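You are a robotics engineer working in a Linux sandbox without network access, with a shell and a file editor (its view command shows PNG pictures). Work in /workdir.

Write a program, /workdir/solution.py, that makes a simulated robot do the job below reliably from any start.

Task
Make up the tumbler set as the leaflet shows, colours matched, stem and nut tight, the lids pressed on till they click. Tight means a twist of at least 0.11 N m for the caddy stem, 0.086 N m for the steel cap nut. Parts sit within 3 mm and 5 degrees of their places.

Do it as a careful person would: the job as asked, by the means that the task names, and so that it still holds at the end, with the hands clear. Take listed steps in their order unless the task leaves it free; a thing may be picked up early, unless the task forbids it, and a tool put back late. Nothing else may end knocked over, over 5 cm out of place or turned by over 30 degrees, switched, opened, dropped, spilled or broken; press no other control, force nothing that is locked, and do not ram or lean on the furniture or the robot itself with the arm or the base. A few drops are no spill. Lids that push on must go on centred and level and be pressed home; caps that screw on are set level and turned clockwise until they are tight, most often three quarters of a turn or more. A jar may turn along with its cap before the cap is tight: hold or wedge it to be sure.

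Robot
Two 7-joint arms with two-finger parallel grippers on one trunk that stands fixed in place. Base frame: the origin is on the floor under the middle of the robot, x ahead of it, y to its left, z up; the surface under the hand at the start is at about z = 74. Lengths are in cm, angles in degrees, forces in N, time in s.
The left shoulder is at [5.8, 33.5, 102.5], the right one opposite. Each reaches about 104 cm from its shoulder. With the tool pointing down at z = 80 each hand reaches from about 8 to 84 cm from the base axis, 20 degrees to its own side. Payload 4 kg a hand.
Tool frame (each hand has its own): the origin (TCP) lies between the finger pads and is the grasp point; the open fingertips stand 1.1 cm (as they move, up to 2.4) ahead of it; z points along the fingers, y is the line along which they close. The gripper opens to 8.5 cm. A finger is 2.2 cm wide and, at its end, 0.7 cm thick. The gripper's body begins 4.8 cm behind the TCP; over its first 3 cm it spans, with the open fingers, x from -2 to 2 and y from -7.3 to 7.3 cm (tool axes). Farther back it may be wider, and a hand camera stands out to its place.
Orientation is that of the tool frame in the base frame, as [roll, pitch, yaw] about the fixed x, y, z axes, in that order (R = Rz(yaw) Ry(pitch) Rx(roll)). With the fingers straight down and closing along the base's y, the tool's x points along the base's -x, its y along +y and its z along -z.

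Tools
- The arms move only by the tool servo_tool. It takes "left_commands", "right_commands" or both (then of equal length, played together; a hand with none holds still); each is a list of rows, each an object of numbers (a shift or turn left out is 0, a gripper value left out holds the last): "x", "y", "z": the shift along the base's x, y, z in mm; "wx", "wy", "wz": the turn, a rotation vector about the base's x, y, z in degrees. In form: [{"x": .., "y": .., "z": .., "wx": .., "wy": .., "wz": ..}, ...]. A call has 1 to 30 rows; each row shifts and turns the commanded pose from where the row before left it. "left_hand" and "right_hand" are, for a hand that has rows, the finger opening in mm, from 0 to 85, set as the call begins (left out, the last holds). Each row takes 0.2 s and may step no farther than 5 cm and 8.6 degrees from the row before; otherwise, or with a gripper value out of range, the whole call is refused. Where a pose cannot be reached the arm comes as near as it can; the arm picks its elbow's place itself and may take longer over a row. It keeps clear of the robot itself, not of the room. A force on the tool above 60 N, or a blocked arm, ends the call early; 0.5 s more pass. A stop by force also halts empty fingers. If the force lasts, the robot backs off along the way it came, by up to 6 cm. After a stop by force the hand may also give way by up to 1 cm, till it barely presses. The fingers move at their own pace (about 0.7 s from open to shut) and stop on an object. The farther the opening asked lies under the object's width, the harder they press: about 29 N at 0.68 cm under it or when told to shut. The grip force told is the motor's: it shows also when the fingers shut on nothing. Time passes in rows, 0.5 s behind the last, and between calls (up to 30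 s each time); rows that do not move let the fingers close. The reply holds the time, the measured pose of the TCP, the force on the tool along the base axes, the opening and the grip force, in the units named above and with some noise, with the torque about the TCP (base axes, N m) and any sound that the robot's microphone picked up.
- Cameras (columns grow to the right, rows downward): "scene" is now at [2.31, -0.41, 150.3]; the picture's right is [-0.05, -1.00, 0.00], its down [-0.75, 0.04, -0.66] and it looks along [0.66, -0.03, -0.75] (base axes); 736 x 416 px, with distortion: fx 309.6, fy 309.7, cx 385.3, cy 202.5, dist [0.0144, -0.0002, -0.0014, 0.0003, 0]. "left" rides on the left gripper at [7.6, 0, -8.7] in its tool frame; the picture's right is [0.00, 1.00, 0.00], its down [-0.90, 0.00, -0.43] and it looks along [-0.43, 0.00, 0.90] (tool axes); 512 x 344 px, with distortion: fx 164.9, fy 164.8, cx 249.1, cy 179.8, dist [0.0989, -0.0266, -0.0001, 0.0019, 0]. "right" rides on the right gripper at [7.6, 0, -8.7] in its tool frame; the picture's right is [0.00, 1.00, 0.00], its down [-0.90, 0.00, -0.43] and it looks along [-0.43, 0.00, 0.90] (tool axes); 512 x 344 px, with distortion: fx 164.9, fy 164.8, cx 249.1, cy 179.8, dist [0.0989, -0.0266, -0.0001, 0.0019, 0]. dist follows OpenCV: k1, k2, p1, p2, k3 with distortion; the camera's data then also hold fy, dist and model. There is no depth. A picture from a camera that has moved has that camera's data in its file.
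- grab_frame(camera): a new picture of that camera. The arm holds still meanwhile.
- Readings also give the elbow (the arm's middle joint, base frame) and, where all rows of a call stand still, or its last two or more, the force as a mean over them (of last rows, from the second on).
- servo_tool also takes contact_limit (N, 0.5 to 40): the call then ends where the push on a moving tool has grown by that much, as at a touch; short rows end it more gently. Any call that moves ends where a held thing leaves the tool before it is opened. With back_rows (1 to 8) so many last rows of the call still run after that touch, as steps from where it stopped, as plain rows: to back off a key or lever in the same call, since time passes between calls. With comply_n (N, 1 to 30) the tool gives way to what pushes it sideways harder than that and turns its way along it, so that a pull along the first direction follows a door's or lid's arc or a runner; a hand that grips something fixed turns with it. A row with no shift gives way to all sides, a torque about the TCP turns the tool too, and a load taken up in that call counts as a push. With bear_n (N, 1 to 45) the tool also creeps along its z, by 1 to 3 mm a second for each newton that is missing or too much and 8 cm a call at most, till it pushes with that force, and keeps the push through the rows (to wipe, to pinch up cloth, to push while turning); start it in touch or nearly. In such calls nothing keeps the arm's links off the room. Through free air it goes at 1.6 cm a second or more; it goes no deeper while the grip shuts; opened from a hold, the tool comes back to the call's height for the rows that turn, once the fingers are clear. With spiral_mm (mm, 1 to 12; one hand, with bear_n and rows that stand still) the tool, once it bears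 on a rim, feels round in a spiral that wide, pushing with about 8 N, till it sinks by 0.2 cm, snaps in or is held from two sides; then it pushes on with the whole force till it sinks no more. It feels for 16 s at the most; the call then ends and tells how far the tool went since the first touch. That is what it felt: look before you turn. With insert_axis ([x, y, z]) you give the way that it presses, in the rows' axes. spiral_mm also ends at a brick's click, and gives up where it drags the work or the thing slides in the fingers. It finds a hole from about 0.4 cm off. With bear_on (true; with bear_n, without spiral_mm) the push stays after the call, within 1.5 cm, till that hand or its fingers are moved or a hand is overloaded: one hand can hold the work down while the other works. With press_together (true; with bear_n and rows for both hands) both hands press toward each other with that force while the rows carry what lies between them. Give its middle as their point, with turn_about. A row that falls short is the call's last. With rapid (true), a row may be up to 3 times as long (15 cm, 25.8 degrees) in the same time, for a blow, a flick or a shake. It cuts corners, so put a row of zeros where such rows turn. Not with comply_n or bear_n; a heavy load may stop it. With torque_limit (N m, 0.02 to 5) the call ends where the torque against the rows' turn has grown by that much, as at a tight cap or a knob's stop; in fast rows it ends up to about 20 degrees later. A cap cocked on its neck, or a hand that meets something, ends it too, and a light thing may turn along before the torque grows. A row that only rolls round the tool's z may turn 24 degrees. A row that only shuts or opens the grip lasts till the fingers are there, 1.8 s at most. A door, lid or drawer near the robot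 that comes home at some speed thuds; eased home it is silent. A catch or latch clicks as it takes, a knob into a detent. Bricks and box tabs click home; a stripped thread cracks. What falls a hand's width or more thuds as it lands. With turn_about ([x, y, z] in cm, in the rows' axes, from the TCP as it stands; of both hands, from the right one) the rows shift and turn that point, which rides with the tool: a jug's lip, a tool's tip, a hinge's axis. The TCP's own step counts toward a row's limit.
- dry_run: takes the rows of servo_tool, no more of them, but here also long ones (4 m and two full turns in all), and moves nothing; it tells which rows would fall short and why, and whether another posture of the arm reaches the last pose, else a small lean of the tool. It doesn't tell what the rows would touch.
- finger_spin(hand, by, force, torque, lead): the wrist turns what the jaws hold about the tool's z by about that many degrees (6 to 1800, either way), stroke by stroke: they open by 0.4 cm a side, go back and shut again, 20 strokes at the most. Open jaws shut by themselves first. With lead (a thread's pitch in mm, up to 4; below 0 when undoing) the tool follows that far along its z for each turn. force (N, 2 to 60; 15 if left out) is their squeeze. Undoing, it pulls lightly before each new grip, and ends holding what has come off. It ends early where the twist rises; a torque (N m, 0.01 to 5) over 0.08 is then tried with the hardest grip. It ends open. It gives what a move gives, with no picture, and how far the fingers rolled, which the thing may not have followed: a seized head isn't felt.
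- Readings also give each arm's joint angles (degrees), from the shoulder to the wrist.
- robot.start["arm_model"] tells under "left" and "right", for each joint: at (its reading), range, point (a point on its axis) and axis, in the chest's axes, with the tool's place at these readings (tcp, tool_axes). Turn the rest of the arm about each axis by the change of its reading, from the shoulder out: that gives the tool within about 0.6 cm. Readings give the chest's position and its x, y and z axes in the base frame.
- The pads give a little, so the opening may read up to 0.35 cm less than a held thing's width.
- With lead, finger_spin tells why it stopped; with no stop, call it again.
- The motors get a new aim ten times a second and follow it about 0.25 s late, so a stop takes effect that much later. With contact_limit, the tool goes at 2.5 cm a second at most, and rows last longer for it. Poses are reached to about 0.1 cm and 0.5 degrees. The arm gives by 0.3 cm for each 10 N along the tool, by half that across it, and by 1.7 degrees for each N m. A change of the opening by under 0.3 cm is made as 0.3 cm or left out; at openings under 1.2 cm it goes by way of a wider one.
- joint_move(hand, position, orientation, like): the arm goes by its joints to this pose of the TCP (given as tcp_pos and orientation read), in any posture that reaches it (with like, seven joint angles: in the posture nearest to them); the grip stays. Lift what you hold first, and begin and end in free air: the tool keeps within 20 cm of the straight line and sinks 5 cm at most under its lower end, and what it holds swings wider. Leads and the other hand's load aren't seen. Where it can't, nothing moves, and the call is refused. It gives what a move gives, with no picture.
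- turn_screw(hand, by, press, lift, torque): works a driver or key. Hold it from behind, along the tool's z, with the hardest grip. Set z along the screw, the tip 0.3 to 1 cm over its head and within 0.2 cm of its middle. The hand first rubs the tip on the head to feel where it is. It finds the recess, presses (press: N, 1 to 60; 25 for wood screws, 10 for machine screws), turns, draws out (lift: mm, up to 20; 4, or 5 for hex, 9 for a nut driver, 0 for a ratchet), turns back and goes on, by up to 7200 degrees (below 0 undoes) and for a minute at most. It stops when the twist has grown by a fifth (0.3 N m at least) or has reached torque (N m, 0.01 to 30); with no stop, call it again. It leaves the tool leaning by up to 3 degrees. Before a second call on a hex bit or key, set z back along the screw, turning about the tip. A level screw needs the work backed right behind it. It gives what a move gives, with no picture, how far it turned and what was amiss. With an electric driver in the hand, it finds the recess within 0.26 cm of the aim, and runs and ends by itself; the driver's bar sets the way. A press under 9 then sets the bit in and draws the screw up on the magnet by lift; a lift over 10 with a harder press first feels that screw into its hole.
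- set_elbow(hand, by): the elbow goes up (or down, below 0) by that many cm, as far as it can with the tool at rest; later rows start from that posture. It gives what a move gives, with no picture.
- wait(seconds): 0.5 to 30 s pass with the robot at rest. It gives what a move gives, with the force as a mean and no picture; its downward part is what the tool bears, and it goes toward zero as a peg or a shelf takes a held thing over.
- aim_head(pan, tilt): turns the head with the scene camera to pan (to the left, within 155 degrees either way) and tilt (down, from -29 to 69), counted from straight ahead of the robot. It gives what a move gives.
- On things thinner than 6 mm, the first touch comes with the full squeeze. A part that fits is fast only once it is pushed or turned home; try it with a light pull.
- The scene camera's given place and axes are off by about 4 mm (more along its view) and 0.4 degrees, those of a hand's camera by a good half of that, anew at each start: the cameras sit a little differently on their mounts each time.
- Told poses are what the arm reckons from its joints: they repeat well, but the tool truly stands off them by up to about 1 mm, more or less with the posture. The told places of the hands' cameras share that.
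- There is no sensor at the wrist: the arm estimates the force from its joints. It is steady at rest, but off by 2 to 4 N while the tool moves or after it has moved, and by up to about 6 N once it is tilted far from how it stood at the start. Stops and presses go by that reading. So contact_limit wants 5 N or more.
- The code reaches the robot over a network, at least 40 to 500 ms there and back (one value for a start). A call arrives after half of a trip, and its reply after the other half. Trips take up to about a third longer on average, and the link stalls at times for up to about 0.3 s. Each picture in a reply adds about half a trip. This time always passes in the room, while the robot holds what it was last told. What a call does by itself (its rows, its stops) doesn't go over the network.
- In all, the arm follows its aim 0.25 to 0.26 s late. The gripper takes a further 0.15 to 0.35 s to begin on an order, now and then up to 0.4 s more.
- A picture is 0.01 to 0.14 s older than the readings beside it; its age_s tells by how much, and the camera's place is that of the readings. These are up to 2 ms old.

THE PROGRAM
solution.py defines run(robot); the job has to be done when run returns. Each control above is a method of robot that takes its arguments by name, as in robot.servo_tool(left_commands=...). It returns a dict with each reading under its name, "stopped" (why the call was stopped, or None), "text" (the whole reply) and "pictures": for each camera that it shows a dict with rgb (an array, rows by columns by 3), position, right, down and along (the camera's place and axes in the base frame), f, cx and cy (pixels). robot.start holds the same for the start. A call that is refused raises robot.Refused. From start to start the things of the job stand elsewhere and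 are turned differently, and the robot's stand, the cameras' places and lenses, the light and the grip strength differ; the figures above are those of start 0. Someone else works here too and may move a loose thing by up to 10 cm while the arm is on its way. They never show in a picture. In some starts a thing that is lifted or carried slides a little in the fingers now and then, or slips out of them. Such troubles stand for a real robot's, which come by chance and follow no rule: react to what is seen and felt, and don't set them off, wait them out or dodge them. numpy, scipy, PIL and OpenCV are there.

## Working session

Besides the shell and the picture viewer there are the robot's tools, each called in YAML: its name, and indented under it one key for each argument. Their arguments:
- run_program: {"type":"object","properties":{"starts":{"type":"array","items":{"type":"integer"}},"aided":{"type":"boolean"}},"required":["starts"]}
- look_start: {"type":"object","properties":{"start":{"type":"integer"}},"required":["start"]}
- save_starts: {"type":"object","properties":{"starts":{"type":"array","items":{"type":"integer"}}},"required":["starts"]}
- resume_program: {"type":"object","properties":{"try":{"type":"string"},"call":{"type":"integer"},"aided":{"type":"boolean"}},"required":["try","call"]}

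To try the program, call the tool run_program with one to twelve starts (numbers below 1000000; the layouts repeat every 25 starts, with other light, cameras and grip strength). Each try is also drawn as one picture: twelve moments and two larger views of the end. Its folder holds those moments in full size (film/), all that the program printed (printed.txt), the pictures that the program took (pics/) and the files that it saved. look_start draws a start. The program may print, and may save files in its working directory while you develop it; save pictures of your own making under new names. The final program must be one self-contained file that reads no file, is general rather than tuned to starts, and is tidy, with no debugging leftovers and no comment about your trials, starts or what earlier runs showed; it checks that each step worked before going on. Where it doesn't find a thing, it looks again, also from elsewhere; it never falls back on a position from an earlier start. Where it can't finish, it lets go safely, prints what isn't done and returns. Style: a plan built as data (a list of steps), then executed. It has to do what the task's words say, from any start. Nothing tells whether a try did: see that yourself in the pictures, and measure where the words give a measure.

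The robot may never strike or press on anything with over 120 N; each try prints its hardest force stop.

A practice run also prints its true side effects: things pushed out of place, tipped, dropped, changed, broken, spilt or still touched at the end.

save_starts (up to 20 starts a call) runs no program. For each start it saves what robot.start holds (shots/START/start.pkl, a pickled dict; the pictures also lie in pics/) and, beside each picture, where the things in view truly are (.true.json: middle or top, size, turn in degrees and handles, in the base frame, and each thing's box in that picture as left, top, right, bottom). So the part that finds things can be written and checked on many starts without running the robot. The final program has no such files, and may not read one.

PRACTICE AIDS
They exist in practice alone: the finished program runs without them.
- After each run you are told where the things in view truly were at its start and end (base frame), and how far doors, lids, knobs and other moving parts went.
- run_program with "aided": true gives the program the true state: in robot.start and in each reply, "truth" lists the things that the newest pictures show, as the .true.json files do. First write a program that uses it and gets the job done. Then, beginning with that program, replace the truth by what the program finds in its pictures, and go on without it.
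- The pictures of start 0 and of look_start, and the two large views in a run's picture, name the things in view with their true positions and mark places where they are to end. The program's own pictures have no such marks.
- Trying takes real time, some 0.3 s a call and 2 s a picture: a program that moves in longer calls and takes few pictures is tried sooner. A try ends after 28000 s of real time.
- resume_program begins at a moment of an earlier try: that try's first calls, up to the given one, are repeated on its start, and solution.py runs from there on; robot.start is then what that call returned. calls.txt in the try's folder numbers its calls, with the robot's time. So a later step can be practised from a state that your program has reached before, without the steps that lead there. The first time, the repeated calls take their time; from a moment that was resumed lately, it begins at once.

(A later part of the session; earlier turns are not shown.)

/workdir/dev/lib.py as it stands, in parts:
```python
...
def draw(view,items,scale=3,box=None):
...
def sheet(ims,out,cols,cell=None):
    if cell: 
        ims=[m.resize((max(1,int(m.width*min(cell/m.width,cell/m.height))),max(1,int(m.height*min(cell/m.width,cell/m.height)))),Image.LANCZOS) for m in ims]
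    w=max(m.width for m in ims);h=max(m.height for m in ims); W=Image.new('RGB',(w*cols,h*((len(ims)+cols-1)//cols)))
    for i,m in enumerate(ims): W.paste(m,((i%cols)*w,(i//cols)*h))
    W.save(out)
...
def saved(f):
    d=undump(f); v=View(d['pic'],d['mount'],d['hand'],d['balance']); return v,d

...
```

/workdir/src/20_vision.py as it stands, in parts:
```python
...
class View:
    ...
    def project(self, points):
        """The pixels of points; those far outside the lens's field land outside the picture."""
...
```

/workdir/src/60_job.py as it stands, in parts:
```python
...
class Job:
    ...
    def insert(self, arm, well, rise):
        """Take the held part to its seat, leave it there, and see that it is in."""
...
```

```bash
cd /workdir; sed -n 470,922p src/60_job.py
```

```text
    def choose_grasp(self, part, pose, goal, rise):
        """The arm, the hold and its stances that take a part from a pose straight to `rise` above a place; or None.

        It is a usual hold, unless the part is slender and has fallen over.
        """
        fitting, fallen, choices = FITTINGS[part.kind], part.shape.slender and pose.tilt > 20, []
        holds = [(-0.12 * rank, fitting.hold(lean)) for rank, lean in enumerate(fitting.leans)]
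        if fallen:
            holds += [(worth - 3, hold) for group in fitting.odd_holds(replace(part, pose=pose))
                      for worth, hold in group[:2] if fitting.serves(hold)]
        for arm, (worth, hold) in product(self.arms, holds):
            leaving = self.takings(arm, part, hold, pose) and self.leavings(arm, part, hold, goal, rise)
            taking = leaving and self.takings(arm, part, hold, pose, arm.chain.roll(leaving[0][1]))
            if len(taking) > (0 if fallen else 1) and len(leaving) > 1:
                choices.append((worth + taking[:2][-1][0] + leaving[1][0], arm, hold, taking, leaving[0][1]))
        for _, arm, hold, taking, leave in sorted(choices, key=lambda choice: -choice[0])[:4]:
            if self.can_carry(arm, part, hold, taking[0][1], leave.raised(rise)):
                return arm, hold, [stance for _, stance in taking]
        return None

    def best_taking(self, arm, part, holds):
        """The first of a few of these holds that a hand can get on a part, as (merit, arm, hold, stances); or None."""
        for worth, hold in holds[::len(holds) // 6 + 1]:
            taking = self.takings(arm, part, hold, part.pose)
            if taking:
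                return worth + taking[0][0] - abs(taking[0][1].lean) / 90, arm, hold, [stance for _, stance in taking]
        return None

    def choose_detour(self, part):
        """The arm, any hold and its stances that take a part to a free spot, if possible to stand there; or None."""
        fitting = FITTINGS[part.kind]
        usual, odd = [[(-lean / 80, fitting.hold(lean))] for lean in (0, 10, 20, 30)], list(fitting.odd_holds(part))
        for groups, side in [(groups, side) for side in resting_sides(part) for groups in (usual, odd)]:
            groups = [[(worth, hold) for worth, hold in holds
                       if any(clears(part, hold, tilt) for tilt in landing_tilts(part, hold, side))] for holds in groups]
            choices = filter(None, (self.best_taking(arm, part, holds) for holds in groups for arm in self.arms))
            for _, arm, hold, stances in sorted(choices, key=lambda choice: -choice[0])[:12]:
                ends = (leavings[0].raised(HOVER) for *_, leavings in islice(self.landings(arm, part, hold, side), 2))
                if any(self.can_carry(arm, part, hold, stances[0], end) for end in ends):
                    return arm, hold, stances
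        return None

    def sight_before_taking(self, arm, part):
        """Measure a part from just above it; returns whether it is still at its place. If it is in doubt, it is lost."""
        bench, view, before = self.bench, arm.look(), part.pose
        bench.note_moves(view, part)
        if part.studied:
            freedom = Freedom((0.2, 0.2, 0.05, 1, 1, 1), pivot=UP * part.shape.height / 2)
            fit = measure([view], part, before, freedom, bench.things(part))
            part.pose, seen = fit.pose if fit.good else before, fit.support > 0.3 or fit.points < 20
        elif part.kind == "straw":
            fit = measure([view], part, before, Freedom((1, 1, 0.001, 2, 2, 0.001)), bench.things(part), 0.5)
            part.pose, seen = fit.pose, fit.good
        else:
            support = bench.sighted(view, part) or bench.sighted(view, part, 11.0, 0.75)
            seen = support > (0 if part.kind == "nut" or flat(part.pose.pos - before.pos) > 1.0 else 0.5)
        LOG("sight", part.name, part.pose.pos - before.pos, round(part.pose.tilt, 1), round(locals().get("support") or locals().get("fit", Fit(0, 0, 0)).support, 2), low=flat(part.pose.pos - before.pos) > 0.6 or not seen)
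        if not seen:
            part.lose()
        return seen and flat(part.pose.pos - before.pos) < 1.0

    def grip(self, arm, part, stance):
        """Come down to a stance and shut the jaws on a part."""
        fitting = FITTINGS[part.kind]
        arm.jaws(opening(part))
        arm.glide(stance.raised(0.5), 0.6, contact_limit=10)
        if arm.pose.pos[2] > stance.pos[2] + 0.9:
            part.lose()
            raise Trouble(f"the fingers met something on their way to the {part.name}")
        arm.settle(stance)
        arm.jaws(0)
        LOG("grip", part.name, arm.side, stance.values, arm.width, arm.read("grasp_force"), low=part.studied)
        if not fitting.diameter - fitting.give - 0.45 < arm.width < fitting.diameter + 0.3:
            part.lose()
            raise Trouble(f"the jaws missed the {part.name}")

    def grip_crosswise(self, arm, part, hold, stance):
        """Grip a part anew at right angles, which centres it between the pads both ways; returns the new stance."""
        part.pose = stance.pose @ hold
        arm.jaws(opening(part))
        arm.rise(LIFT)
        stances = [other for _, other in self.takings(arm, part, hold, part.pose, arm.read("joint angles")[6])]
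        stances.sort(key=lambda other: abs(other.pose.rot[:, 1] @ stance.pose.rot[:, 1]) // 0.25)
        stance = self.go(arm, stances, LIFT)
        self.grip(arm, part, stance)
        return stance

    def pick(self, part, arm, hold, stances):
        """Take a part from one of the stances and lift it, unless it turns out to have been moved."""
        fitting, before = FITTINGS[part.kind], part.pose
        self.set_jaws(arm, (OPEN, opening(part)), stances[0].raised(LIFT))
        stance = self.go(arm, stances, LIFT)
        if not self.sight_before_taking(arm, part):
            return
        stance = arm.near_turn(Stance.of(part.pose @ before.inverse() @ stance.pose))
        spread = (0.2, 0.03, 0.2, 0.3, 2.0) if part.studied else (0.3, 0.03, 0.001, 0.001, 0.001)
        self.grip(arm, part, stance)
        if part.kind == "nut" and abs(lean_of(hold)) < 1:
            jaws, stance = stance.pose.rot[:, 1], self.grip_crosswise(arm, part, hold, stance)
            spread = (0.03 + 0.3 * abs(jaws @ stance.pose.rot[:, 1]), 0.03, 0.001, 0.001, 0.001)
        part.squash = min(1.0, (arm.width + 0.1) / fitting.diameter) if part.kind == "boot" else 1.0
        arm.load, arm.hold, arm.held_width, part.turned = part, arm.pose.inverse() @ stance.pose @ hold, arm.width, 0.0
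        arm.hold.pos[1] = 0.0
        fit = self.measure_load(arm, arm.look(), spread, slid=part.studied)
        if part.studied and fit.support < 0.28 and fit.points >= 40:
            self.let_go(arm, None, opening(part))
            raise Trouble(f"the {part.name} is not between the pads as it should be")
        arm.play(stance.line_to(stance.raised(1.0), 0.3) + stance.raised(1.0).line_to(stance.raised(LIFT), 0.6))

    def take(self, part, goal, rise, shifted):
        """Pick a part up, if possible so that it can go straight to the goal.

        If it is hemmed in, come down a little beside it, so that the jaws draw it clear; failing that, pick up a
        neighbour that is not among those `shifted` already.
        """
        pose, choice = part.pose, self.choose_grasp(part, part.pose, goal, rise)
        for aside in (0, 0.4, -0.4) if part.studied and 60 < pose.tilt < 120 else (0,):
            part.pose = pose.shifted(aside * unit(np.cross(UP, pose.axis)))
            choice, part.pose = choice or self.choose_detour(part), pose
        if choice:
            return self.pick(part, *choice)
        for other in sorted(self.bench.loose(part, *shifted), key=lambda other: flat(other.middle - part.middle)):
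            if other.kind in FITTINGS and not other.shape.slender and flat(other.middle - part.middle) < ELBOW_ROOM - 2:
                choice = self.choose_detour(other)
                if choice:
                    return self.pick(other, *choice)
        part.lose()
        raise Trouble(f"neither hand can take the {part.name}")

    def can_deliver(self, arm, goal, rise):
        """Whether a hand holds its part in a way that is fit for putting it in, and can get to the goal with it."""
        return (FITTINGS[arm.load.kind].serves(arm.hold)
                and self.way(arm, [stance for _, stance in self.leavings(arm, arm.load, arm.hold, goal, rise)], rise))

    def fetch(self, part, goal, rise):
        """Get a part into a hand that can take it to the goal and return that arm; None if it turns out to be there."""
        shifted = []
        for _ in range(20):
            arm = next((arm for arm in self.arms if arm.load), None)
            if arm and arm.load is not part:
                shifted.append(arm.load)
                self.put_down(arm, lambda pose: part.pose is None or flat(pose.pos - part.middle) > ELBOW_ROOM)
            elif arm and self.can_deliver(arm, goal, rise):
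                return arm
            elif arm:
                self.put_down(arm, lambda pose: self.choose_grasp(part, pose, goal, rise))
            elif part.pose is None:
                self.find(part, goal)
                if part.pose is None:
                    raise Trouble(f"the {part.name} is not to be found")
            elif self.bench.lost():
                other = self.bench.lost()[0]
                self.find(other)
                other.last_seen = None
            elif np.linalg.norm(part.pose.pos - goal - UP * FITTINGS[part.kind].proud) < 0.4 and part.pose.tilt < 4:
                return None
            else:
                self.take(part, goal, rise, shifted)
        raise Trouble(f"the {part.name} does not get into a hand")

    def measure_load(self, arm, view, spread=(0.1, 0.03, 0.1, 0.3, 1.0), slid=False):
        """Measure how the held part sits between the pads: along them, across them, in height and in tilt.

        If it may have `slid`, it is also looked for farther from where it sat; but not a straw, which is seen too much
        along its length for that.
        """
        part, tool = arm.load, view.hand[0]
        across = tool.rot[:, 1]
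        axes = np.array([np.cross(across, part.pose.axis), across, part.pose.axis]).T
        freedom = Freedom(spread + (0.001,), axes, UP * part.pose.local(tool.pos)[2])
        others = self.bench.things(part, self.bench.caddy)
        fit = measure([view], part, part.pose, freedom, others)
        LOG("load", part.name, round(fit.support, 2), fit.points, (fit.pose.pos - part.pose.pos) @ axes, round(fit.pose.tilt, 2), low=np.linalg.norm(fit.pose.pos - part.pose.pos) > 0.25 or not fit.good)
        if slid and part.kind != "straw":
            slides = grid(steps(0.9, 0.15), [0], np.arange(-1.5, 0.7, 0.15), [0], steps(16, 1), [0])
            start = best_match([view], part, part.pose, slides, freedom, others)[0]
            far = measure([view], part, start, replace(freedom, spread=(0.3, 0.03, 0.3, 0.3, 3, 0.001)), others)
            LOG("  far", round(far.support, 2), far.points, (far.pose.pos - part.pose.pos) @ axes, round(far.pose.tilt, 2), low=far.support > fit.support + 0.15)
            fit = far if far.support > max(fit.support + 0.2, 0.55) and far.points >= 50 else fit
        if fit.good:
            part.pose, arm.hold = fit.pose, tool.inverse() @ fit.pose
        return fit

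    def let_go(self, arm, foot, width=None):
        """Open the jaws and leave the part standing on a place; without one, it has to be found again."""
        part, arm.load = arm.load, None
        part.lose()
        if foot is not None:
            part.pose = Pose(foot)
        arm.jaws(width or opening(part))

    def put_down(self, arm, suits=lambda pose: True):
        """Set the held part down on a free spot, if possible upright and in a pose that suits."""
        def suitable(spot, tilt, stances):
            return suits(part.shape.resting(spot, stances[0].azimuth, tilt) if part.shape.slender else Pose(spot))

        part = arm.load
        landings = (landing for side in resting_sides(part) for fussy in (True, False)
                    for landing in islice(self.landings(arm, part, arm.hold, side), 40) if not fussy or suitable(*landing))
        spot, tilt, stances = next((landing for landing in landings if self.way(arm, landing[2], HOVER)), [None] * 3)
        if spot is None:
            raise Trouble(f"there is no place to set the {part.name} down")
        azimuth = self.go(arm, stances, HOVER).azimuth
        self.measure_load(arm, arm.look(), slid=True)
        stance = Stance.holding(arm.hold, part.shape.resting(spot, azimuth, tilt), azimuth)
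        LOG("put down", part.name, spot, round(tilt), stance.values, low=True)
        arm.settle(stance.raised(HOVER), 0.15)
        arm.glide(stance.raised(-0.8), 0.1, contact_limit=5)
        part.pose = arm.pose @ arm.hold
        self.let_go(arm, np.r_[part.pose.pos[:2], spot[2]] if abs(tilt) < 30 and part.kind != "nut" else None)
        arm.rise(LIFT)

    # -- fitting

    def fitted(self, kind, well):
        """The part of a kind that is fitted at a well, or in the middle if that is None."""
        caddy = self.bench.caddy
        middle = caddy.pose.pos if well is None else caddy.pose.place(WELLS[well])
        return next((part for part in caddy.parts if part.kind == kind and flat(part.pose.pos - middle) < 2), None)

    def seat(self, kind, well):
        """Where the foot of a part is to end."""
        fitting, caddy = FITTINGS[kind], self.bench.caddy
        if fitting.base in SNUG:
            base = self.fitted(fitting.base, well)
            middle = base.pose.place(UP * (fitting.seat + fitting.depth - FITTINGS[base.kind].seat))
        else:
            middle = caddy.pose.pos if well is None else caddy.pose.place(WELLS[well])
        return np.r_[middle[:2], CADDY_TOP + fitting.seat]

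    def part_for(self, kind, well):
        """The loose part that belongs at a well; of the straws, one that is in hand or astray, else the leftmost."""
        bench = self.bench
        if kind != "straw":
            return bench.part(kind, None if well is None else bench.caddy.colours[well])
        straws = [straw for straw in bench.of_kind(kind) if straw not in bench.caddy.parts]
        return max(straws, key=lambda straw: (any(arm.load is straw for arm in self.arms),
                                              straw.studied or straw in bench.lost(),
                                              straw.pose.pos[1] if straw.pose else -math.inf))

    def measure_fitted(self, view, part, spread):
        """Measure a fitted part near its pose; returns whether it shows there."""
        freedom = Freedom((spread, spread, spread, 0.5, 0.5, 0.001))
        fit = measure([view], part, part.pose, freedom, self.bench.things(part), search=spread)
        LOG("fitted", part.name, fit.pose.pos - part.pose.pos, round(fit.pose.tilt, 1), round(fit.support, 2), fit.points, low=fit.support < 0.55 or np.linalg.norm(fit.pose.pos - part.pose.pos) > 0.25)
        if fit.good:
            part.pose = fit.pose
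        return fit.good

    def line_up(self, arm, well, azimuth, miss):
        """Measure the held part and its seat, and hold it just over that seat, off by `miss`."""
        part, fitting, view = arm.load, FITTINGS[arm.load.kind], arm.look()
        base = fitting.base and self.fitted(fitting.base, well)
        self.measure_load(arm, view, slid=True)
        if fitting.base in CUPS and self.bench.knocked_out(view, base):
            raise Trouble(f"the {base.name} has left its seat")
        if not self.bench.caddy_sighted(view):
            raise Trouble("the caddy is not where it was")
        if fitting.base in SNUG:
            self.measure_fitted(view, base, 0.08)
        seated = Stance.holding(arm.hold, Pose(self.seat(part.kind, well) + turn(UP * azimuth)[:, :2] @ miss), azimuth)
        arm.settle(seated.raised(fitting.depth + 0.4))
        return seated

    def lower(self, arm, seated):
        """Lower the held part onto its seat; returns whether it went in, and if not, lifts it again.

        The grip has so little play on the rod that it may have to feel for it. A cup that has begun to go in and
        binds is pushed on, since it would take a boot along if it were lifted. A part that meets nothing has missed,
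        except for a straw, which would have met the lid.
        """
        def short():
            return arm.pose.pos[2] - seated.pos[2] - fitting.proud

        part, fitting = arm.load, FITTINGS[arm.load.kind]
        entered = seated.raised(max(fitting.depth - 1.0, fitting.proud - 0.5))
        if not arm.glide(entered, 0.15, contact_limit=6)["stopped"] and fitting.depth > 1.5:
            arm.glide(seated.raised(-0.4), 0.4, contact_limit=6)
        if part.kind == "grip" and short() > 0.8:
            arm.stay(2, bear_n=8, spiral_mm=8, insert_axis=[0, 0, -1])
        for force in CUP_PRESSES if part.kind in CUPS else ():
            if 0.25 < short() < fitting.depth - 0.22:
                LOG("push on", part.name, round(short(), 2), force, low=True)
                arm.stay(8, bear_n=force, insert_axis=[0, 0, -1])
        LOG("lower", part.name, round(short(), 2), low=not -0.2 < short() < 0.2)
        if (short() > -0.3 or part.kind == "straw") and short() < min((fitting.depth - fitting.proud) / 2, 0.8):
            return True
        arm.rise(fitting.depth - fitting.proud - short() + HOVER)
        return False

    def insert(self, arm, well, rise):
        """Take the held part to its seat, leave it there, and see that it is in."""
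        part = arm.load
        leaving = self.leavings(arm, part, arm.hold, self.seat(part.kind, well), rise, roll=arm.read("joint angles")[6])
        azimuth = self.go(arm, [stance for _, stance in leaving], rise).azimuth
        if not any(self.lower(arm, self.line_up(arm, well, azimuth, miss)) for miss in MISSES):
            self.put_down(arm)
            raise Trouble(f"the {part.name} does not go in")
        self.let_go(arm, self.seat(part.kind, well) + UP * FITTINGS[part.kind].proud)
        arm.rise(3.0)
        if part.kind != "nut" and not self.measure_fitted(arm.look(), part, 0.15):
            part.lose()
            raise Trouble(f"the {part.name} is not in its seat")

    def fit(self, kind, well=None):
        """Bring a part to its seat; if the part that it goes into has been knocked out, that one first."""
        part, rise, base = self.part_for(kind, well), FITTINGS[kind].depth + HOVER, FITTINGS[kind].base
        if base and not self.fitted(base, well):
            self.fit(base, well)
        arm = self.fetch(part, self.seat(kind, well), rise)
        if arm:
            self.insert(arm, well, rise)
        self.bench.caddy.parts.append(part)

    def press_lid(self, well):
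        """Press on the middle of a lid with the fingertips until it clicks."""
        lid = self.fitted("lid", well)
        arm = self.nearest_arm(lid.pose.pos)
        top = lid.pose.place(UP * lid.shape.height)
        stances = [Stance.aimed(top, tip_reach(PRESSING_WIDTH), azimuth, lean)
                   for lean in (0, 8, 16) for azimuth in range(0, 360, 10)]
        stances = [stance.shifted(-1.1 * np.sign(stance.lean) * stance.pose.rot[:, 0]) for stance in stances]
        room = self.bench.room(lid, self.fitted("tumbler", well))
        found = reaches(room, arm, stances, PRESSING_WIDTH, 2.0, top, arm.read("joint angles")[6])
        arm.jaws(PRESSING_WIDTH)
        stance = self.go(arm, [entry[1] for entry in sorted(found, key=lambda entry: 0.04 * entry[1].lean - entry[0])], 2.0)
        self.check_caddy(arm)
        stance = stance.shifted(lid.pose.place(UP * lid.shape.height) - top)
        arm.settle(stance.raised(0.6), 0.15)
        arm.glide(stance.raised(-0.5), 0.15, contact_limit=5)
        short = arm.pose.pos[2] - stance.pos[2]
        for force in LID_PRESSES if abs(short) < 0.4 else ():
            if lid.clicked:
                break
            lid.clicked = "snap" in arm.stay(4, bear_n=force, insert_axis=[0, 0, -1])["text"]
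            LOG("press", lid.name, round(short, 2), force, arm.read("force"), lid.clicked, low=lid.clicked)
        arm.rise(3.0)
        if not lid.clicked:
            raise Trouble(f"the {lid.name} does not click")

    # -- screwing

    def regrip(self, arm, part):
        """Wind the open hand back, and take the part on the caddy's middle again, upright and pressing on it."""
        def stance(rise):
            foot = self.bench.caddy.pose.pos + UP * (fitting.seat + rise)
            return Stance.holding(fitting.hold(0), Pose(foot), arm.stance.azimuth)

        fitting = FITTINGS[part.kind]
        arm.glide(stance(1.1 + fitting.proud))
        arm.spin(150 + arm.chain.outward * arm.read("joint angles")[6])
        self.check_caddy(arm)
        arm.settle(stance(0.1))
        arm.spin(-8)
        arm.jaws(0)
        if arm.width < fitting.diameter - 0.5:
            self.bench.caddy.parts.remove(part)
            part.pose, part.last_seen = None, self.bench.caddy.pose.pos
        if abs(arm.width - fitting.diameter) > 0.3:
            arm.jaws(fitting.diameter + SLACK)
            raise Trouble(f"the {part.name} is not on its thread")
        arm.stay(3, bear_n=SCREW_PRESS)

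    def stroke(self, arm, part):
        """Turn the held part clockwise, in short steps once the thread's free run is over, until something else gives.

        Returns how far the hand turned and what gave: "caddy" if that turned along, "grip" if the jaws slipped
        (at which the hand sinks faster than the thread), else None.
        """
        caddy, fitting, (pitch, free_run) = self.bench.caddy, FITTINGS[part.kind], THREADS[part.kind]
        yaw, turned, heights = caddy.pose.yaw, 0.0, [arm.pose.pos[2]]
        while turned < STROKE - SHORT_STEP:
            step = np.clip(free_run - part.turned, SHORT_STEP, min(LONG_STEP, STROKE - turned))
            azimuth = arm.stance.azimuth
            arm.spin(-step, bear_n=SCREW_PRESS, torque_limit=0.5)
            step_made = max((azimuth - arm.stance.azimuth + 10) % 360 - 10, 5)
            turned, part.turned = turned + step_made, part.turned + step_made
            heights = (heights[-5:] if step == SHORT_STEP else heights[-1:]) + [arm.pose.pos[2] + pitch * turned / 360]
            proud = max(fitting.proud - pitch * part.turned / 360, 0)
            part.pose = Pose(caddy.pose.pos + UP * (fitting.seat + proud))
            self.check_caddy(arm)
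            LOG("   turned", round(part.turned), round(heights[0] - heights[-1], 2), round(wrap(yaw - caddy.pose.yaw), 1), arm.read("wrist_torque")[2], arm.width, arm.read("grasp_force"))
            if wrap(yaw - caddy.pose.yaw) > 4:
                return turned, "caddy"
            if heights[0] - heights[-1] > (0.1 if step == SHORT_STEP else 0.2):
                return turned, "grip"
        return turned, None

    def screw_down(self, kind):
        """Turn a part on its thread until it is tight.

        The wrist's torque reading is too rough to tell. But it takes about twice the asked twist to make the
        pressed-down caddy turn along, or to make the hardest grip slip; a slip counts once it comes again at once.
        """
        if not self.fitted(kind, None):
            self.fit(kind)
        part, fitting, slipped = self.fitted(kind, None), FITTINGS[kind], False
        if part.pose.pos[0] > WORKING_X + 4:
            self.draw_caddy_near(self.nearest_arm(part.pose.pos))
        stances = [Stance.holding(fitting.hold(0), Pose(part.pose.pos), azimuth) for azimuth in range(0, 360, 30)]
        arm = max(self.arms, key=lambda arm: min(arm.chain.ease(stances[0].raised(3)), 2)
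                  - flat(arm.pose.pos - part.pose.pos) / 100)
        arm.jaws(fitting.diameter + SLACK)
        if flat(arm.pose.pos - part.pose.pos) > 2:
            self.go(arm, sorted(stances, key=lambda stance: abs(arm.chain.roll(stance))), LIFT)
        for _ in range(16):
            self.regrip(arm, part)
            turned, gave = self.stroke(arm, part)
            arm.jaws(fitting.diameter + SLACK)
            arm.rise(1.0)
            LOG("stroke", kind, round(part.turned), gave, low=gave)
            if gave == "caddy" or gave and slipped and turned < 7 * SHORT_STEP:
                break
            slipped = gave == "grip"
        else:
            raise Trouble(f"the {kind} does not get tight")
        arm.rise(3.0)
        if part.turned < THREADS[kind][1]:
            raise Trouble(f"the {kind} binds before it is down on its seat")
        part.pose = Pose(self.seat(kind, None))

    # -- getting clear

    def back_off(self):
        """Let go of anything that is not a load, and lift the hands clear; high if it is not known where a thing is."""
        for arm in self.arms:
            arm.aim = arm.pose
            if not arm.load and arm.read("grasp_force") > 5 and arm.width > 0.2:
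                arm.jaws(min(arm.width + SLACK, OPEN))
            if self.bench.room(arm.load).gap(arm.hand, arm.stance) < 1.5 and arm.chain.ease(arm.stance.raised(3)) > 0:
                arm.rise(3.0)
            roll = arm.read("joint angles")[6]
            unwound = replace(arm.stance, azimuth=arm.stance.azimuth + arm.chain.outward * math.copysign(30, roll))
            if abs(roll) > 168 and self.bench.room(arm.load).gap(arm.hand, unwound) > 1.0:
                arm.glide(unwound)
            rise = CLEAR_HEIGHT - arm.pose.pos[2]
            if (self.bench.lost() or self.bench.caddy.missed) and rise > 1:
                self.go(arm, [Stance.of(arm.aim).raised(share * rise) for share in (1, 0.7, 0.4, 0)])

    def recover(self):
        """Get ready to try a step again."""
        self.back_off()
        if self.bench.caddy.missed:
            self.find_caddy_again()

    def withdraw(self):
        """Set down whatever a hand still holds, and take both hands aside."""
        for arm in self.arms:
            if arm.load:
                self.put_down(arm)
        for arm in self.arms:
            self.park(arm)
```

```bash
cd /workdir; cat src/40_room.py src/50_bench.py
```

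```text
# ----------------------------------------------------------------------------------------------
# Keeping clear of things
# ----------------------------------------------------------------------------------------------

LEAFLET = grid([LEAFLET_FRONT], np.arange(-24.0, 22, 2), np.arange(2.0, 36, 2)) @ [[1, 0, 0], [0, 1, 0], [0.3, 0, 1]] + UP * TABLE
WIDE_BERTH = 1.8
STANCE_METRIC = np.array([1, 1, 1, 0.12, 0.25, 0.25])


class Room:
    """What a hand has to keep clear of: points on the things that stand about, and the surfaces under them."""

    def __init__(self, things, trays, caddy):
        self.things, self.trays, self.caddy = things, trays, caddy
        rims = [tray.place(square_outline(TRAY_HALF, 0.8)) for tray in trays]
        self.points = np.concatenate([thing.skin() for thing in things] + rims + [LEAFLET])

    def floor(self, places, margin=0.3):
        """The height of the surface under each place, with the caddy taken to be wider by a margin."""
        heights = floor_at(places, self.trays)
        if self.caddy.pose:
            local = self.caddy.pose.local(places)
            heights[abs(local[:, :2]).max(axis=1) < CADDY_HALF + margin] = CADDY_TOP
            heights[flat(abs(local) - WELLS[0]) < WELL_RADIUS - 0.3] = CADDY_TOP - WELL_DEPTH
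        return heights

    def hand_gap(self, stance, width):
        """How far the hand is from the nearest thing (3 at most), and how high above the surface under it."""
        pose, boxes = stance.pose, hand_boxes(width)
        points = pose.local(self.points)
        points = points[np.all((points > boxes.min(axis=(0, 1)) - 3) & (points < boxes.max(axis=(0, 1)) + 3), axis=1)]
        outside = np.maximum(np.maximum(boxes[:, 0] - points[:, None], points[:, None] - boxes[:, 1]), 0)
        corners = pose.place(hand_corners(width))
        return np.linalg.norm(outside, axis=2).min(initial=3.0), np.min(corners[:, 2] - self.floor(corners))

    def part_gap(self, part):
        """How far a part is from the nearest thing or surface."""
        points = part.pose.local(self.points)
        gaps = [np.hypot(np.maximum(flat(points) - radius, 0),
                         np.maximum(abs(points[:, 2] - (top + bottom) / 2) - (top - bottom) / 2, 0)).min()
                for radius, bottom, top in part.shape.sections]
        rims = np.concatenate(part.hulls(0))
        return min(*gaps, np.min(rims[:, 2] - self.floor(rims)))

    def admits(self, part, views):
        """Whether a part can be where it was measured: over the table, not sunk into it, and largely in view."""
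        keel = np.array([part.pose.place(UP * z) - UP * radius * flat(part.pose.axis)
                         for radius, *ends in part.shape.sections for z in np.linspace(*ends, 8)])
        shown = np.concatenate([view.shows(part.skin(), self.things) for view in views])
        sunk = np.max(self.floor(keel, -0.6) - keel[:, 2])
        return TABLE_FRONT - 2 < part.middle[0] < LEAFLET_FRONT + 1 and sunk < 0.55 and shown.mean() > 0.35

    def bears(self, part, feet, axes):
        """For each foot place and axis, whether a slender part would rest there: upright, or held up on both halves."""
        stations = (feet[:, None] + axes[:, None] * np.linspace(0.2, part.shape.height - 0.2, 17)[:, None]).reshape(-1, 3)
        free = (stations[:, 2] > self.floor(stations, -0.5) - 0.1) & (stations[:, 0] < LEAFLET_FRONT)
        nearest = KDTree(self.points).query(stations, distance_upper_bound=1.1)[0]
        held = ((stations[:, 2] < self.floor(stations) + 1.0) | (nearest < 1.1)).reshape(-1, 17)
        return free.reshape(-1, 17).all(axis=1) & held[:, :9].any(axis=1) & (held[:, 8:].any(axis=1) | (axes[:, 2] > 0.98))

    def gap(self, hand, stance):
        """How far a hand, with what it holds, would be from everything."""
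        gaps = self.hand_gap(stance, hand.width)
        return min(*gaps, self.part_gap(replace(hand.load, pose=stance.pose @ hand.hold)) if hand.load else 3.0)

    def in_sight(self, points, eye):
        """The share of the points that nothing hides from the eye."""
        return 1 - np.mean(np.any([thing.blocks(thing.pose.local(points), thing.pose.local(eye), 0.0)
                                   for thing in self.things], axis=0))

    def route(self, hand, start, goal):
        """The corners of a free way between two stances, or None.

        An empty hand likes to travel high; a loaded one keeps low and over the table, where a fall does least harm. The
        berth widens away from the ends; more slowly, if a load is not to be got out of a narrow place otherwise.
        """
        chain = hand.chain
        swing = chain.outward * (chain.roll(start) - chain.roll(goal))
        ends = (start, replace(goal, azimuth=start.azimuth + swing + wrap(goal.azimuth - start.azimuth - swing)))
        gaps = [self.gap(hand, end) for end in ends]
        least_ease = min(0.0, chain.ease(start) - 0.1)
        nearest = min(TABLE_FRONT + 3.5, start.pos[0] - 0.5, goal.pos[0] - 0.5) if hand.load else 35.0

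        def free(stance):
            apart = [np.linalg.norm((stance.values - end.values) * STANCE_METRIC) for end in ends]
            berth = min(WIDE_BERTH, *(gap - 0.2 + widening * way for gap, way in zip(gaps, apart)))
            return (stance.pos[0] > nearest and chain.ease(stance) > least_ease
                    and (abs(chain.roll(stance)) < 168 or apart[0] < 1.5) and self.gap(hand, stance) > berth)

        def burden(stance):
            strain = 1 + 0.2 * max(2 - chain.ease(stance), 0)
            if hand.load:
                return strain + 0.04 * (stance.pos[2] - TABLE) + 0.15 * max(TABLE_FRONT + 9 - stance.pos[0], 0)
            return strain + 0.15 * max(92 - stance.pos[2], 0)

        def passable(first, second):
            return all(map(free, middle_first(stances[first].line_to(stances[second], 1.2))))

        for count, spread, widening in ((250, 8, 0.08), (900, 14, 0.08), (500, 8, 0.015)):
            if widening < 0.08 and not (hand.load and gaps[0] < 1.5):
                break
            stances = list(ends) + [stance for stance in waypoints(*ends, count, spread) if free(stance)]
            places = np.array([stance.values for stance in stances]) * STANCE_METRIC
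            burdens = np.array([burden(stance) for stance in stances])
            lengths = np.linalg.norm(places - places[:, None], axis=2)
            order = cheapest_way(lengths * (burdens + burdens[:, None]) / 2 + 2, passable)
            if order:
                return [stances[index] for index in order]
        return None


def waypoints(start, goal, count, spread):
    """Stances that a way may pass: straight above its ends, and scattered about and above the line between them."""
    random = np.random.default_rng(0)
    shares = np.clip(random.uniform(-0.4, 1.4, (count, 1)) + random.normal(0, 0.25, (count, 2)), 0, 1)
    values = start.values + shares[:, [0, 0, 0, 1, 1, 1]] * (goal.values - start.values)
    scatter = random.normal(size=(count, 6)) * [1, 0.7, 1.6, 2, 0, 0] * random.uniform(1, spread, (count, 1))
    scatter[:, 2] = abs(scatter[:, 2])
    values[:, 4:] *= random.choice([1, 1, 0.5, 0], (count, 1))
    return [end.raised(rise) for end in (start, goal) for rise in (2, 4, 7, 10, 14, 19)] + [
        Stance(row[:3], *row[3:]) for row in values + scatter]


def middle_first(items):
    """The items in an order that samples the whole list early."""
    return [items[index - 1] for index in sorted(range(1, len(items) + 1), key=lambda index: -(index & -index))]


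def cheapest_way(costs, passable):
    """A cheap chain of points from point 0 to point 1 whose links are passable, or None."""
    passable = cache(passable)
    near = costs <= np.sort(costs, axis=1)[:, :14].max(axis=1)
    near[:2] = True
    links = np.where(near | near.T, costs, np.inf)
    while True:
        total, before = dijkstra(links, indices=1, return_predecessors=True)
        if not np.isfinite(total[0]):
            return None
        order = [0]
        while order[-1] != 1:
            order.append(int(before[order[-1]]))
        blocked = next((link for link in zip(order, order[1:]) if not passable(*link)), None)
        if blocked is None:
            break
        links[blocked] = links[blocked[::-1]] = np.inf
    for index in range(len(order) - 2, 0, -1):
        first, middle, last = order[index - 1:index + 2]
        if costs[first, last] < costs[first, middle] + costs[middle, last] and passable(first, last):
            del order[index]
    return order


# ----------------------------------------------------------------------------------------------
# What is known of the table
# ----------------------------------------------------------------------------------------------

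class Bench:
    """The caddy, the trays and the parts, where they were last seen; a part that is not found has no pose."""

    def __init__(self):
        self.caddy, self.trays = Caddy(None), {}
        self.parts = [Part(kind, colour) for kind in ("tumbler", "boot", "lid") for colour in COLOURS]
        self.parts += [Part("stem", "wood"), Part("grip", "brown")] + [Part("holder", "wood") for _ in COLOURS]
        self.parts += [Part("straw", "steel") for _ in COLOURS] + [Part("nut", "steel"), Part("pin", "steel")]

    def of_kind(self, kind):
        return [part for part in self.parts if part.kind == kind]

    def part(self, kind, colour=None):
        return next(part for part in self.of_kind(kind) if colour in (None, part.colour))

    def things(self, *but):
        return [thing for thing in [self.caddy] + self.parts if thing.pose is not None and thing not in but]

    def loose(self, *but):
        """The parts that stand or lie about."""
        return self.things(self.caddy, *self.caddy.parts, *but)

    def lost(self):
        return [part for part in self.parts if part.pose is None and part.last_seen is not None]

    def coloured(self):
        """Everything that accounts for some colour in a picture."""
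        rims = [Band("wood", tray.place(square_outline(TRAY_HALF, 0.8)), TRAY_RIM - TABLE) for tray in self.trays.values()]
        return self.things() + self.caddy.bands + rims

    def room(self, *but):
        return Room(self.things(*but), list(self.trays.values()), self.caddy)

    def fill_stands(self):
        """As the kit comes, a straw stands in each holder and the stem on a pin."""
        for straw, holder in zip(self.of_kind("straw"), self.of_kind("holder")):
            straw.pose = holder.pose
        self.part("pin").pose = self.part("stem").pose

    def search(self, view):
        """Look anywhere in a view for the coloured parts that have not been seen yet."""
        unseen = [part for part in self.parts if part.pose is None and part.last_seen is None and part.colour in TINTS]
        spot_all(view, unseen, list(self.trays.values()), self.things())

    def glinting(self, view):
        """The pose in which the nut seems to stand, or None."""
        pose, score = spot(view, self.part("nut"), list(self.trays.values()), self.things())
        return pose if score > 0.8 else None

    def patches(self, view, part):
        """The places that have much of the part's colour to spare, those near where it was last seen first."""
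        places = grid(*WORK_AREA, [TRAY_RIM])
        chart = from_above(view, colour_chart(view, part, self.coloured()), TRAY_RIM + 0.5)
        amount = cv2.GaussianBlur(chart, (0, 0), 1.0 + part.shape.radius).ravel()
        amount *= (places[:, 0] < LEAFLET_FRONT) & (abs(places[:, 1] - self.caddy.pose.pos[1]) < TABLE_HALF - 5)
        if part.last_seen is not None:
            amount *= 1 - flat(places - part.last_seen) / 80
        while amount.max() > 0.25:
            place = places[amount.argmax()]
            amount[flat(places - place) < 3 + part.shape.height / 2] = 0
            yield place

    def likely_places(self, view, part):
        """Where a lost part may be, to judge by a view.

        Steel shows badly, so it is also sought under the place where it was last seen; the nut may only glint. The stem
        does not show on the caddy.
        """
        places = list(islice(self.patches(view, part), 2))
        if part.colour == "steel" and part.last_seen is not None:
            places.insert(0 if part.kind == "straw" else 1, np.r_[part.last_seen[:2], TRAY_RIM])
        if part.kind == "nut" and (pose := self.glinting(view)):
            places.insert(1, np.r_[pose.pos[:2], TRAY_RIM])
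        return places + [self.caddy.pose.pos] * (part.kind == "stem")

    def measure_fallen(self, views, part, place, guess):
        """The best fit of a part that lies in any way near a place."""
        room = self.room()
        if part.kind == "straw":
            return measure_straw(views, part, place, guess, room)
        if part.kind == "nut":
            places = grid(steps(2.1, 0.15), steps(2.1, 0.15), [0]) + place
            if place[2] < CADDY_TOP + 5:
                places[:, 2] = room.floor(places, 0.0)
            else:
                places[flat(places - place) < 1.1] = place + UP * FITTINGS["nut"].proud
            return measure_nut(views, part, places, room.things)
        poses = poses_by_colour(views, part, self.coloured(), place) + [guess]
        if part.kind == "stem" and flat(place - self.caddy.pose.pos) < CADDY_HALF:
            poses += poses_by_edges([view.without(self.caddy.bands[-1:]) for view in views], part, self.caddy.pose.pos)
        return at_rest(views, part, measure_anyhow(views, part, poses, room.things), room)

    def spot_near(self, view, part, within):
        """Where a standing part shows best near its place, how well, and the other things that count in the view."""
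        others = [thing for thing in self.things(part) if flat(thing.pose.pos - part.pose.pos) > 1.0]
        return *spot(view, part, list(self.trays.values()), others, part.pose.pos, within), others

    def sighted(self, view, part, within=1.2, needed=0.55):
        """How well the outline of a standing part fits near its place, where it is then put; 0 if it does not show."""
        pose, score, others = self.spot_near(view, part, within)
        if not score > needed:
            return 0.0
        fit = measure([view], part, pose, others=others, search=0.6)
        part.pose = fit.pose if fit.good else pose
        return max(fit.support, 0.01)

    def note_moves(self, view, *but):
        """Follow any coloured part that a view shows to have left its place; one near by that has gone is lost."""
        for part in self.loose(*but):
            if part.colour in TINTS and part.kind != "holder" and not part.studied:
                score = self.spot_near(view, part, 1.2)[1]
                if score < 0.2 and not self.sighted(view, part, 11.0, 0.8):
                    LOG("gone?", part.name, round(score, 2), round(flat(part.pose.pos - view.eye)), low=True)
                    if part.colour in COLOURS and flat(part.pose.pos - view.eye) < 20:
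                        part.lose()

    def caddy_sighted(self, view):
        """Whether the caddy, with what is fitted to it, shows at or near its place; if so it is measured anew."""
        caddy, others = self.caddy, self.loose()
        for shift, step, swing in ((0.3, 0.1, 2), (1.8, 0.2, 24)):
            near = steps(shift, step)
            changes = grid(near, near, [0], [0], [0], steps(swing, 2))
            fit = measure([view], caddy, best_match([view], caddy, caddy.pose, changes, others=others)[0], LYING_FLAT, others)
            LOG("caddy", len(caddy.parts), fit.pose.pos - caddy.pose.pos, round(fit.pose.yaw, 1), round(fit.support, 2), fit.points, low=fit.support < 0.7)
            caddy.missed = not (fit.support > (0.6 if len(caddy.parts) > 3 else 0.75) and fit.points > 40)
            if not caddy.missed:
                caddy.move_to(fit.pose)
                break
        return not caddy.missed

    def knocked_out(self, view, part):
        """Whether a fitted part's colour is gone from its seat while the caddy is in its place; if so it is lost."""
        share = colour_share(view, part, self.things(part))
        LOG("base", part.name, round(share, 2), low=not share > 0.6)
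        if not share < 0.3:
            return False
        pose = part.pose
        self.caddy.parts.remove(part)
        part.lose()
        if self.caddy_sighted(view):
            return True
        part.pose = pose
        self.caddy.parts.append(part)
        return False
```

```bash
cd /workdir; cat dev/show.py dev/lib.py; ls runs/044_start3/v3*.pkl runs/044_start3/v4*.pkl | tr '\n' ' '; grep -n "nut" runs/044_start3/log.txt | grep -v "   nut" | head -40
```

```text
# usage: show.py out cols box(l,t,r,b) scale [raw] files...
import sys; sys.path.insert(0,'/workdir/dev')
from lib import *
out,cols,box,sc=sys.argv[1],int(sys.argv[2]),tuple(map(int,sys.argv[3].split(','))),int(sys.argv[4]); fs=sys.argv[5:]; raw=fs[0]=='raw'; ims=[]
for f in fs[raw:]:
    v,d=saved(f); th=d['bench'].things()
    im=draw(v,[] if raw else [(t,t.pose,[o for o in th if o is not t]) for t in th],sc,box); ImageDraw.Draw(im).text((3,3),f[-22:],fill=(255,255,0)); ims.append(im)
sheet(ims,out,cols)
import glob, json, pickle, sys, time
import numpy as np
from PIL import Image, ImageDraw
exec(''.join(open(f).read() for f in sorted(glob.glob('/workdir/src/[0-8]*.py'))),globals())
def LOG(*a,low=False):
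    if VERBOSE[0]: print(*a)
VERBOSE=[0]
np.set_printoptions(precision=2,suppress=True,linewidth=170)
def pic(f):
    if f.endswith('.pkl'): return pickle.load(open(f,'rb'))
    p=json.load(open(f[:-4]+'.json')); p['rgb']=np.array(Image.open(f).convert('RGB')); return p
NOM=Pose(np.array([7.58,0,-8.7]),np.array([[0,1,0],[-0.9028,0,-0.43],[-0.43,0,0.9028]]).T)
def handview(f,mount=None,width=8.5):
    p=pic(f); v=View(p,mount); v.hand=(v.told@NOM.inverse(),width); return v
def truth(s):
    th={}
    for c in ['scene','left','right']:
        for t in json.load(open(f'/workdir/shots/{s%25}/pics/000_{c}.true.json'))['things']:
            th[(t['name'],tuple(t['centre']))]=t
    out={}
    for (n,c),t in th.items():
        w=n.split(); k={'tumbler caddy':'caddy','steel straw':'straw','round caddy grip':'grip'}.get(n) or w[0]+' '+w[-1]
        out.setdefault(k,[]).append(np.array([c[0],c[1],t['foot_top_z'][0],t['yaw']]))
    return out
def draw(view,items,scale=3,box=None):
    im=Image.fromarray(view.image.astype(np.uint8)); im=im.resize((im.width*scale,im.height*scale),Image.BICUBIC); d=ImageDraw.Draw(im); allp=[]
    for thing,pose,others in items:
        _,px,_=view.edges(thing,pose,others); allp.append(px)
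        for u,v in (px+.5)*scale: d.rectangle([u-.5,v-.5,u+.5,v+.5],fill=(255,0,0))
    if isinstance(box,str):
        a=np.concatenate(allp)
        if not len(a): return im
        box=np.r_[a.min(0)-12,a.max(0)+12]
    return im.crop(tuple(int(b*scale) for b in box)) if box is not None else im
def sheet(ims,out,cols,cell=None):
    if cell: 
        ims=[m.resize((max(1,int(m.width*min(cell/m.width,cell/m.height))),max(1,int(m.height*min(cell/m.width,cell/m.height)))),Image.LANCZOS) for m in ims]
    w=max(m.width for m in ims);h=max(m.height for m in ims); W=Image.new('RGB',(w*cols,h*((len(ims)+cols-1)//cols)))
    for i,m in enumerate(ims): W.paste(m,((i%cols)*w,(i//cols)*h))
    W.save(out)
KINDS = ('Room','Hand','Job', 'Bench', 'Arm', 'Link', 'Chain', 'Pose', 'Part', 'Caddy', 'Stance', 'View', 'Band')
class _U(pickle.Unpickler):
    def persistent_load(self, n): return None if n == 'robot' else globals()[n]
def undump(name): return _U(open(name,'rb')).load()
def saved(f):
    d=undump(f); v=View(d['pic'],d['mount'],d['hand'],d['balance']); return v,d

class _P(pickle.Pickler):
    def persistent_id(self, o):
        if isinstance(o, type) and globals().get(o.__name__) is o and o.__name__ in KINDS: return o.__name__
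def dump(o, name):
    with open(name, 'wb') as f: _P(f).dump(o)
runs/044_start3/v306.pkl runs/044_start3/v315.pkl runs/044_start3/v319.pkl runs/044_start3/v323.pkl runs/044_start3/v326.pkl runs/044_start3/v331.pkl runs/044_start3/v335.pkl runs/044_start3/v339.pkl runs/044_start3/v343.pkl runs/044_start3/v346.pkl runs/044_start3/v352.pkl runs/044_start3/v356.pkl runs/044_start3/v359.pkl runs/044_start3/v364.pkl runs/044_start3/v368.pkl runs/044_start3/v371.pkl runs/044_start3/v377.pkl runs/044_start3/v380.pkl runs/044_start3/v383.pkl runs/044_start3/v387.pkl runs/044_start3/v392.pkl runs/044_start3/v396.pkl runs/044_start3/v399.pkl runs/044_start3/v404.pkl runs/044_start3/v408.pkl runs/044_start3/v413.pkl runs/044_start3/v417.pkl runs/044_start3/v420.pkl runs/044_start3/v425.pkl runs/044_start3/v429.pkl runs/044_start3/v432.pkl runs/044_start3/v438.pkl runs/044_start3/v441.pkl runs/044_start3/v445.pkl runs/044_start3/v448.pkl runs/044_start3/v453.pkl runs/044_start3/v457.pkl runs/044_start3/v460.pkl runs/044_start3/v465.pkl runs/044_start3/v469.pkl runs/044_start3/v474.pkl runs/044_start3/v478.pkl runs/044_start3/v481.pkl runs/044_start3/v486.pkl runs/044_start3/v490.pkl runs/044_start3/v493.pkl 385:  287 522 STEP 4 set the cap nut on cpu 45
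391:  292 532 sight nut [ 0.25 -0.38  0.  ] 0.0 0.72
397:  297 541 grip nut right [ 51.85 -33.18  77.4  180.     0.    -0.  ] 2.01 30.1
407:  305 553 grip nut right [ 51.85 -33.18  77.4  174.05  -0.    -0.  ] 1.98 30.2
408:  306 553 load nut 0.56 32 [ 0.02 -0.01  0.  ] 0.06
413:! 309 562 DROP nut [ 53.37 -24.79  84.23] 2/16
415:! 310 563 PRINT set the cap nut on: the nut slipped out (on purpose)
445:! 326 590 study nut [ 54.4  -27.2   75.25] [ 52.21 -25.29  75.69] [ 0.46  0.1  -0.88] 0.61 66 3
478:! 346 634 study nut [ 56.4  -19.6   75.25] [ 56.56 -17.49  75.53] [-0.8  -0.59 -0.  ] 0.55 53 3
503:! 359 663 study nut [ 45.6  -34.    75.25] [ 44.53 -32.96  74.93] [ 0.49  0.87 -0.  ] 0.36 149 3
528:! 371 691 study nut [ 45.2  -30.    75.25] [ 44.31 -29.81  74.93] [ 0.44  0.9  -0.  ] 0.38 148 3
529:! 371 691 PRINT set the cap nut on: the nut is not to be found
559:! 387 724 study nut [ 54.4  -27.2   75.25] [ 52.19 -25.13  75.73] [ 0.4   0.01 -0.92] 0.43 81 3
584:! 399 752 study nut [ 56.4  -19.6   75.25] [ 56.54 -17.41  75.53] [-0.8 -0.6 -0. ] 0.53 51 3
617:! 420 798 study nut [ 45.6  -34.4   75.25] [ 44.58 -33.35  74.93] [0.48 0.87 0.  ] 0.34 149 3
642:! 432 825 study nut [ 45.2  -30.4   75.25] [ 44.41 -30.27  74.93] [0.45 0.89 0.  ] 0.36 150 3
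643:! 432 825 PRINT set the cap nut on: the nut is not to be found
673:! 448 859 study nut [ 54.4  -27.2   75.25] [ 52.11 -25.22  75.66] [ 0.48  0.03 -0.88] 0.52 63 3
698:! 460 887 study nut [ 56.4  -19.6   75.25] [ 56.6  -17.47  75.53] [-0.82 -0.57  0.  ] 0.54 59 3
731:! 481 933 study nut [ 45.6  -33.2   75.25] [ 44.4  -32.14  74.93] [0.47 0.88 0.  ] 0.32 148 3
756:! 493 960 study nut [ 45.2  -29.2   75.25] [ 45.55 -29.84  74.93] [ 1.   -0.02 -0.  ] 0.38 150 3
757:! 493 960 PRINT set the cap nut on: the nut is not to be found
758:! 493 960 PRINT GAVE UP set the cap nut on
```

```bash
cd /workdir; export OMP_NUM_THREADS=1; cat > /tmp/n1.py <<'E'
import sys; sys.path.insert(0,'/workdir/dev')
from lib import *
ims=[]
for run,vs,c in (('044_start3',(319,323,326),[52.2,-25.2,75.6]),('044_start4',(264,268,271),[69.2,-16.7,75.4])):
    fs=sorted(glob.glob(f'runs/{run}/v*.pkl')); last=[f for f in fs if int(f[-7:-4])<=vs[-1]][-3:]
    for f in last:
        v,d=saved(f); u=v.project(np.array(c)); box=(u[0]-50,u[1]-40,u[0]+50,u[1]+40)
        im=draw(v,[],5,box); ImageDraw.Draw(im).text((3,3),f[-22:],fill=(255,255,0)); ims.append(im)
sheet(ims,'/tmp/n1.png',3)
E
python /tmp/n1.py; grep -n "nut" runs/044_start4/log.txt | grep -v "   nut" | head -20
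```

```text
292:  232 382 STEP 4 set the cap nut on cpu 15
297:  236 392 sight nut [ 0.37 -0.1   0.  ] 0.0 0.88
304:  242 402 grip nut right [ 65.17 -36.1   77.4   80.     0.    -0.  ] 1.97 28.7
315:  251 419 grip nut right [ 65.17 -36.1   77.4  176.9   -0.    -0.  ] 2.0 29.0
316:  252 419 load nut 0.73 33 [ 0.03  0.01 -0.  ] 0.04
321:! 255 429 DROP nut [ 61.88 -16.52  89.06] 7/17
323:! 256 430 PRINT set the cap nut on: the nut slipped out (on purpose)
351:! 271 459 study nut [ 68.8  -16.8   75.25] [ 69.2  -16.71  75.54] [0. 0. 1.] 0.55 119 3
357:  276 472 sight nut [0. 0. 0.] 0.0 0.41
364:! 282 482 grip nut right [ 69.2  -16.71  77.4  129.73   0.    -0.  ] 2.32 28.7
365:! 282 482 PRINT set the cap nut on: the jaws missed the nut
398:! 301 516 study nut [ 68.8  -16.8   75.25] [ 69.16 -16.81  75.54] [ 0. -0.  1.] 0.55 119 3
404:  306 529 sight nut [ 0.07 -0.05  0.  ] 0.0 0.5
409:! 310 536 grip nut right [ 69.23 -16.86  77.41 125.32   0.01  -0.01] 2.29 28.5
410:! 310 536 PRINT set the cap nut on: the jaws missed the nut
443:! 329 571 study nut [ 68.8  -16.8   75.25] [ 68.92 -16.88  75.53] [-0.97 -0.24  0.  ] 0.54 148 3
468:! 341 598 study nut [ 75.6  -15.6   75.25] [ 75.57 -15.52  75.53] [-0.06 -1.    0.  ] 0.55 165 3
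469:! 341 598 PRINT set the cap nut on: neither hand can take the nut
470:! 341 598 PRINT GAVE UP set the cap nut on
```

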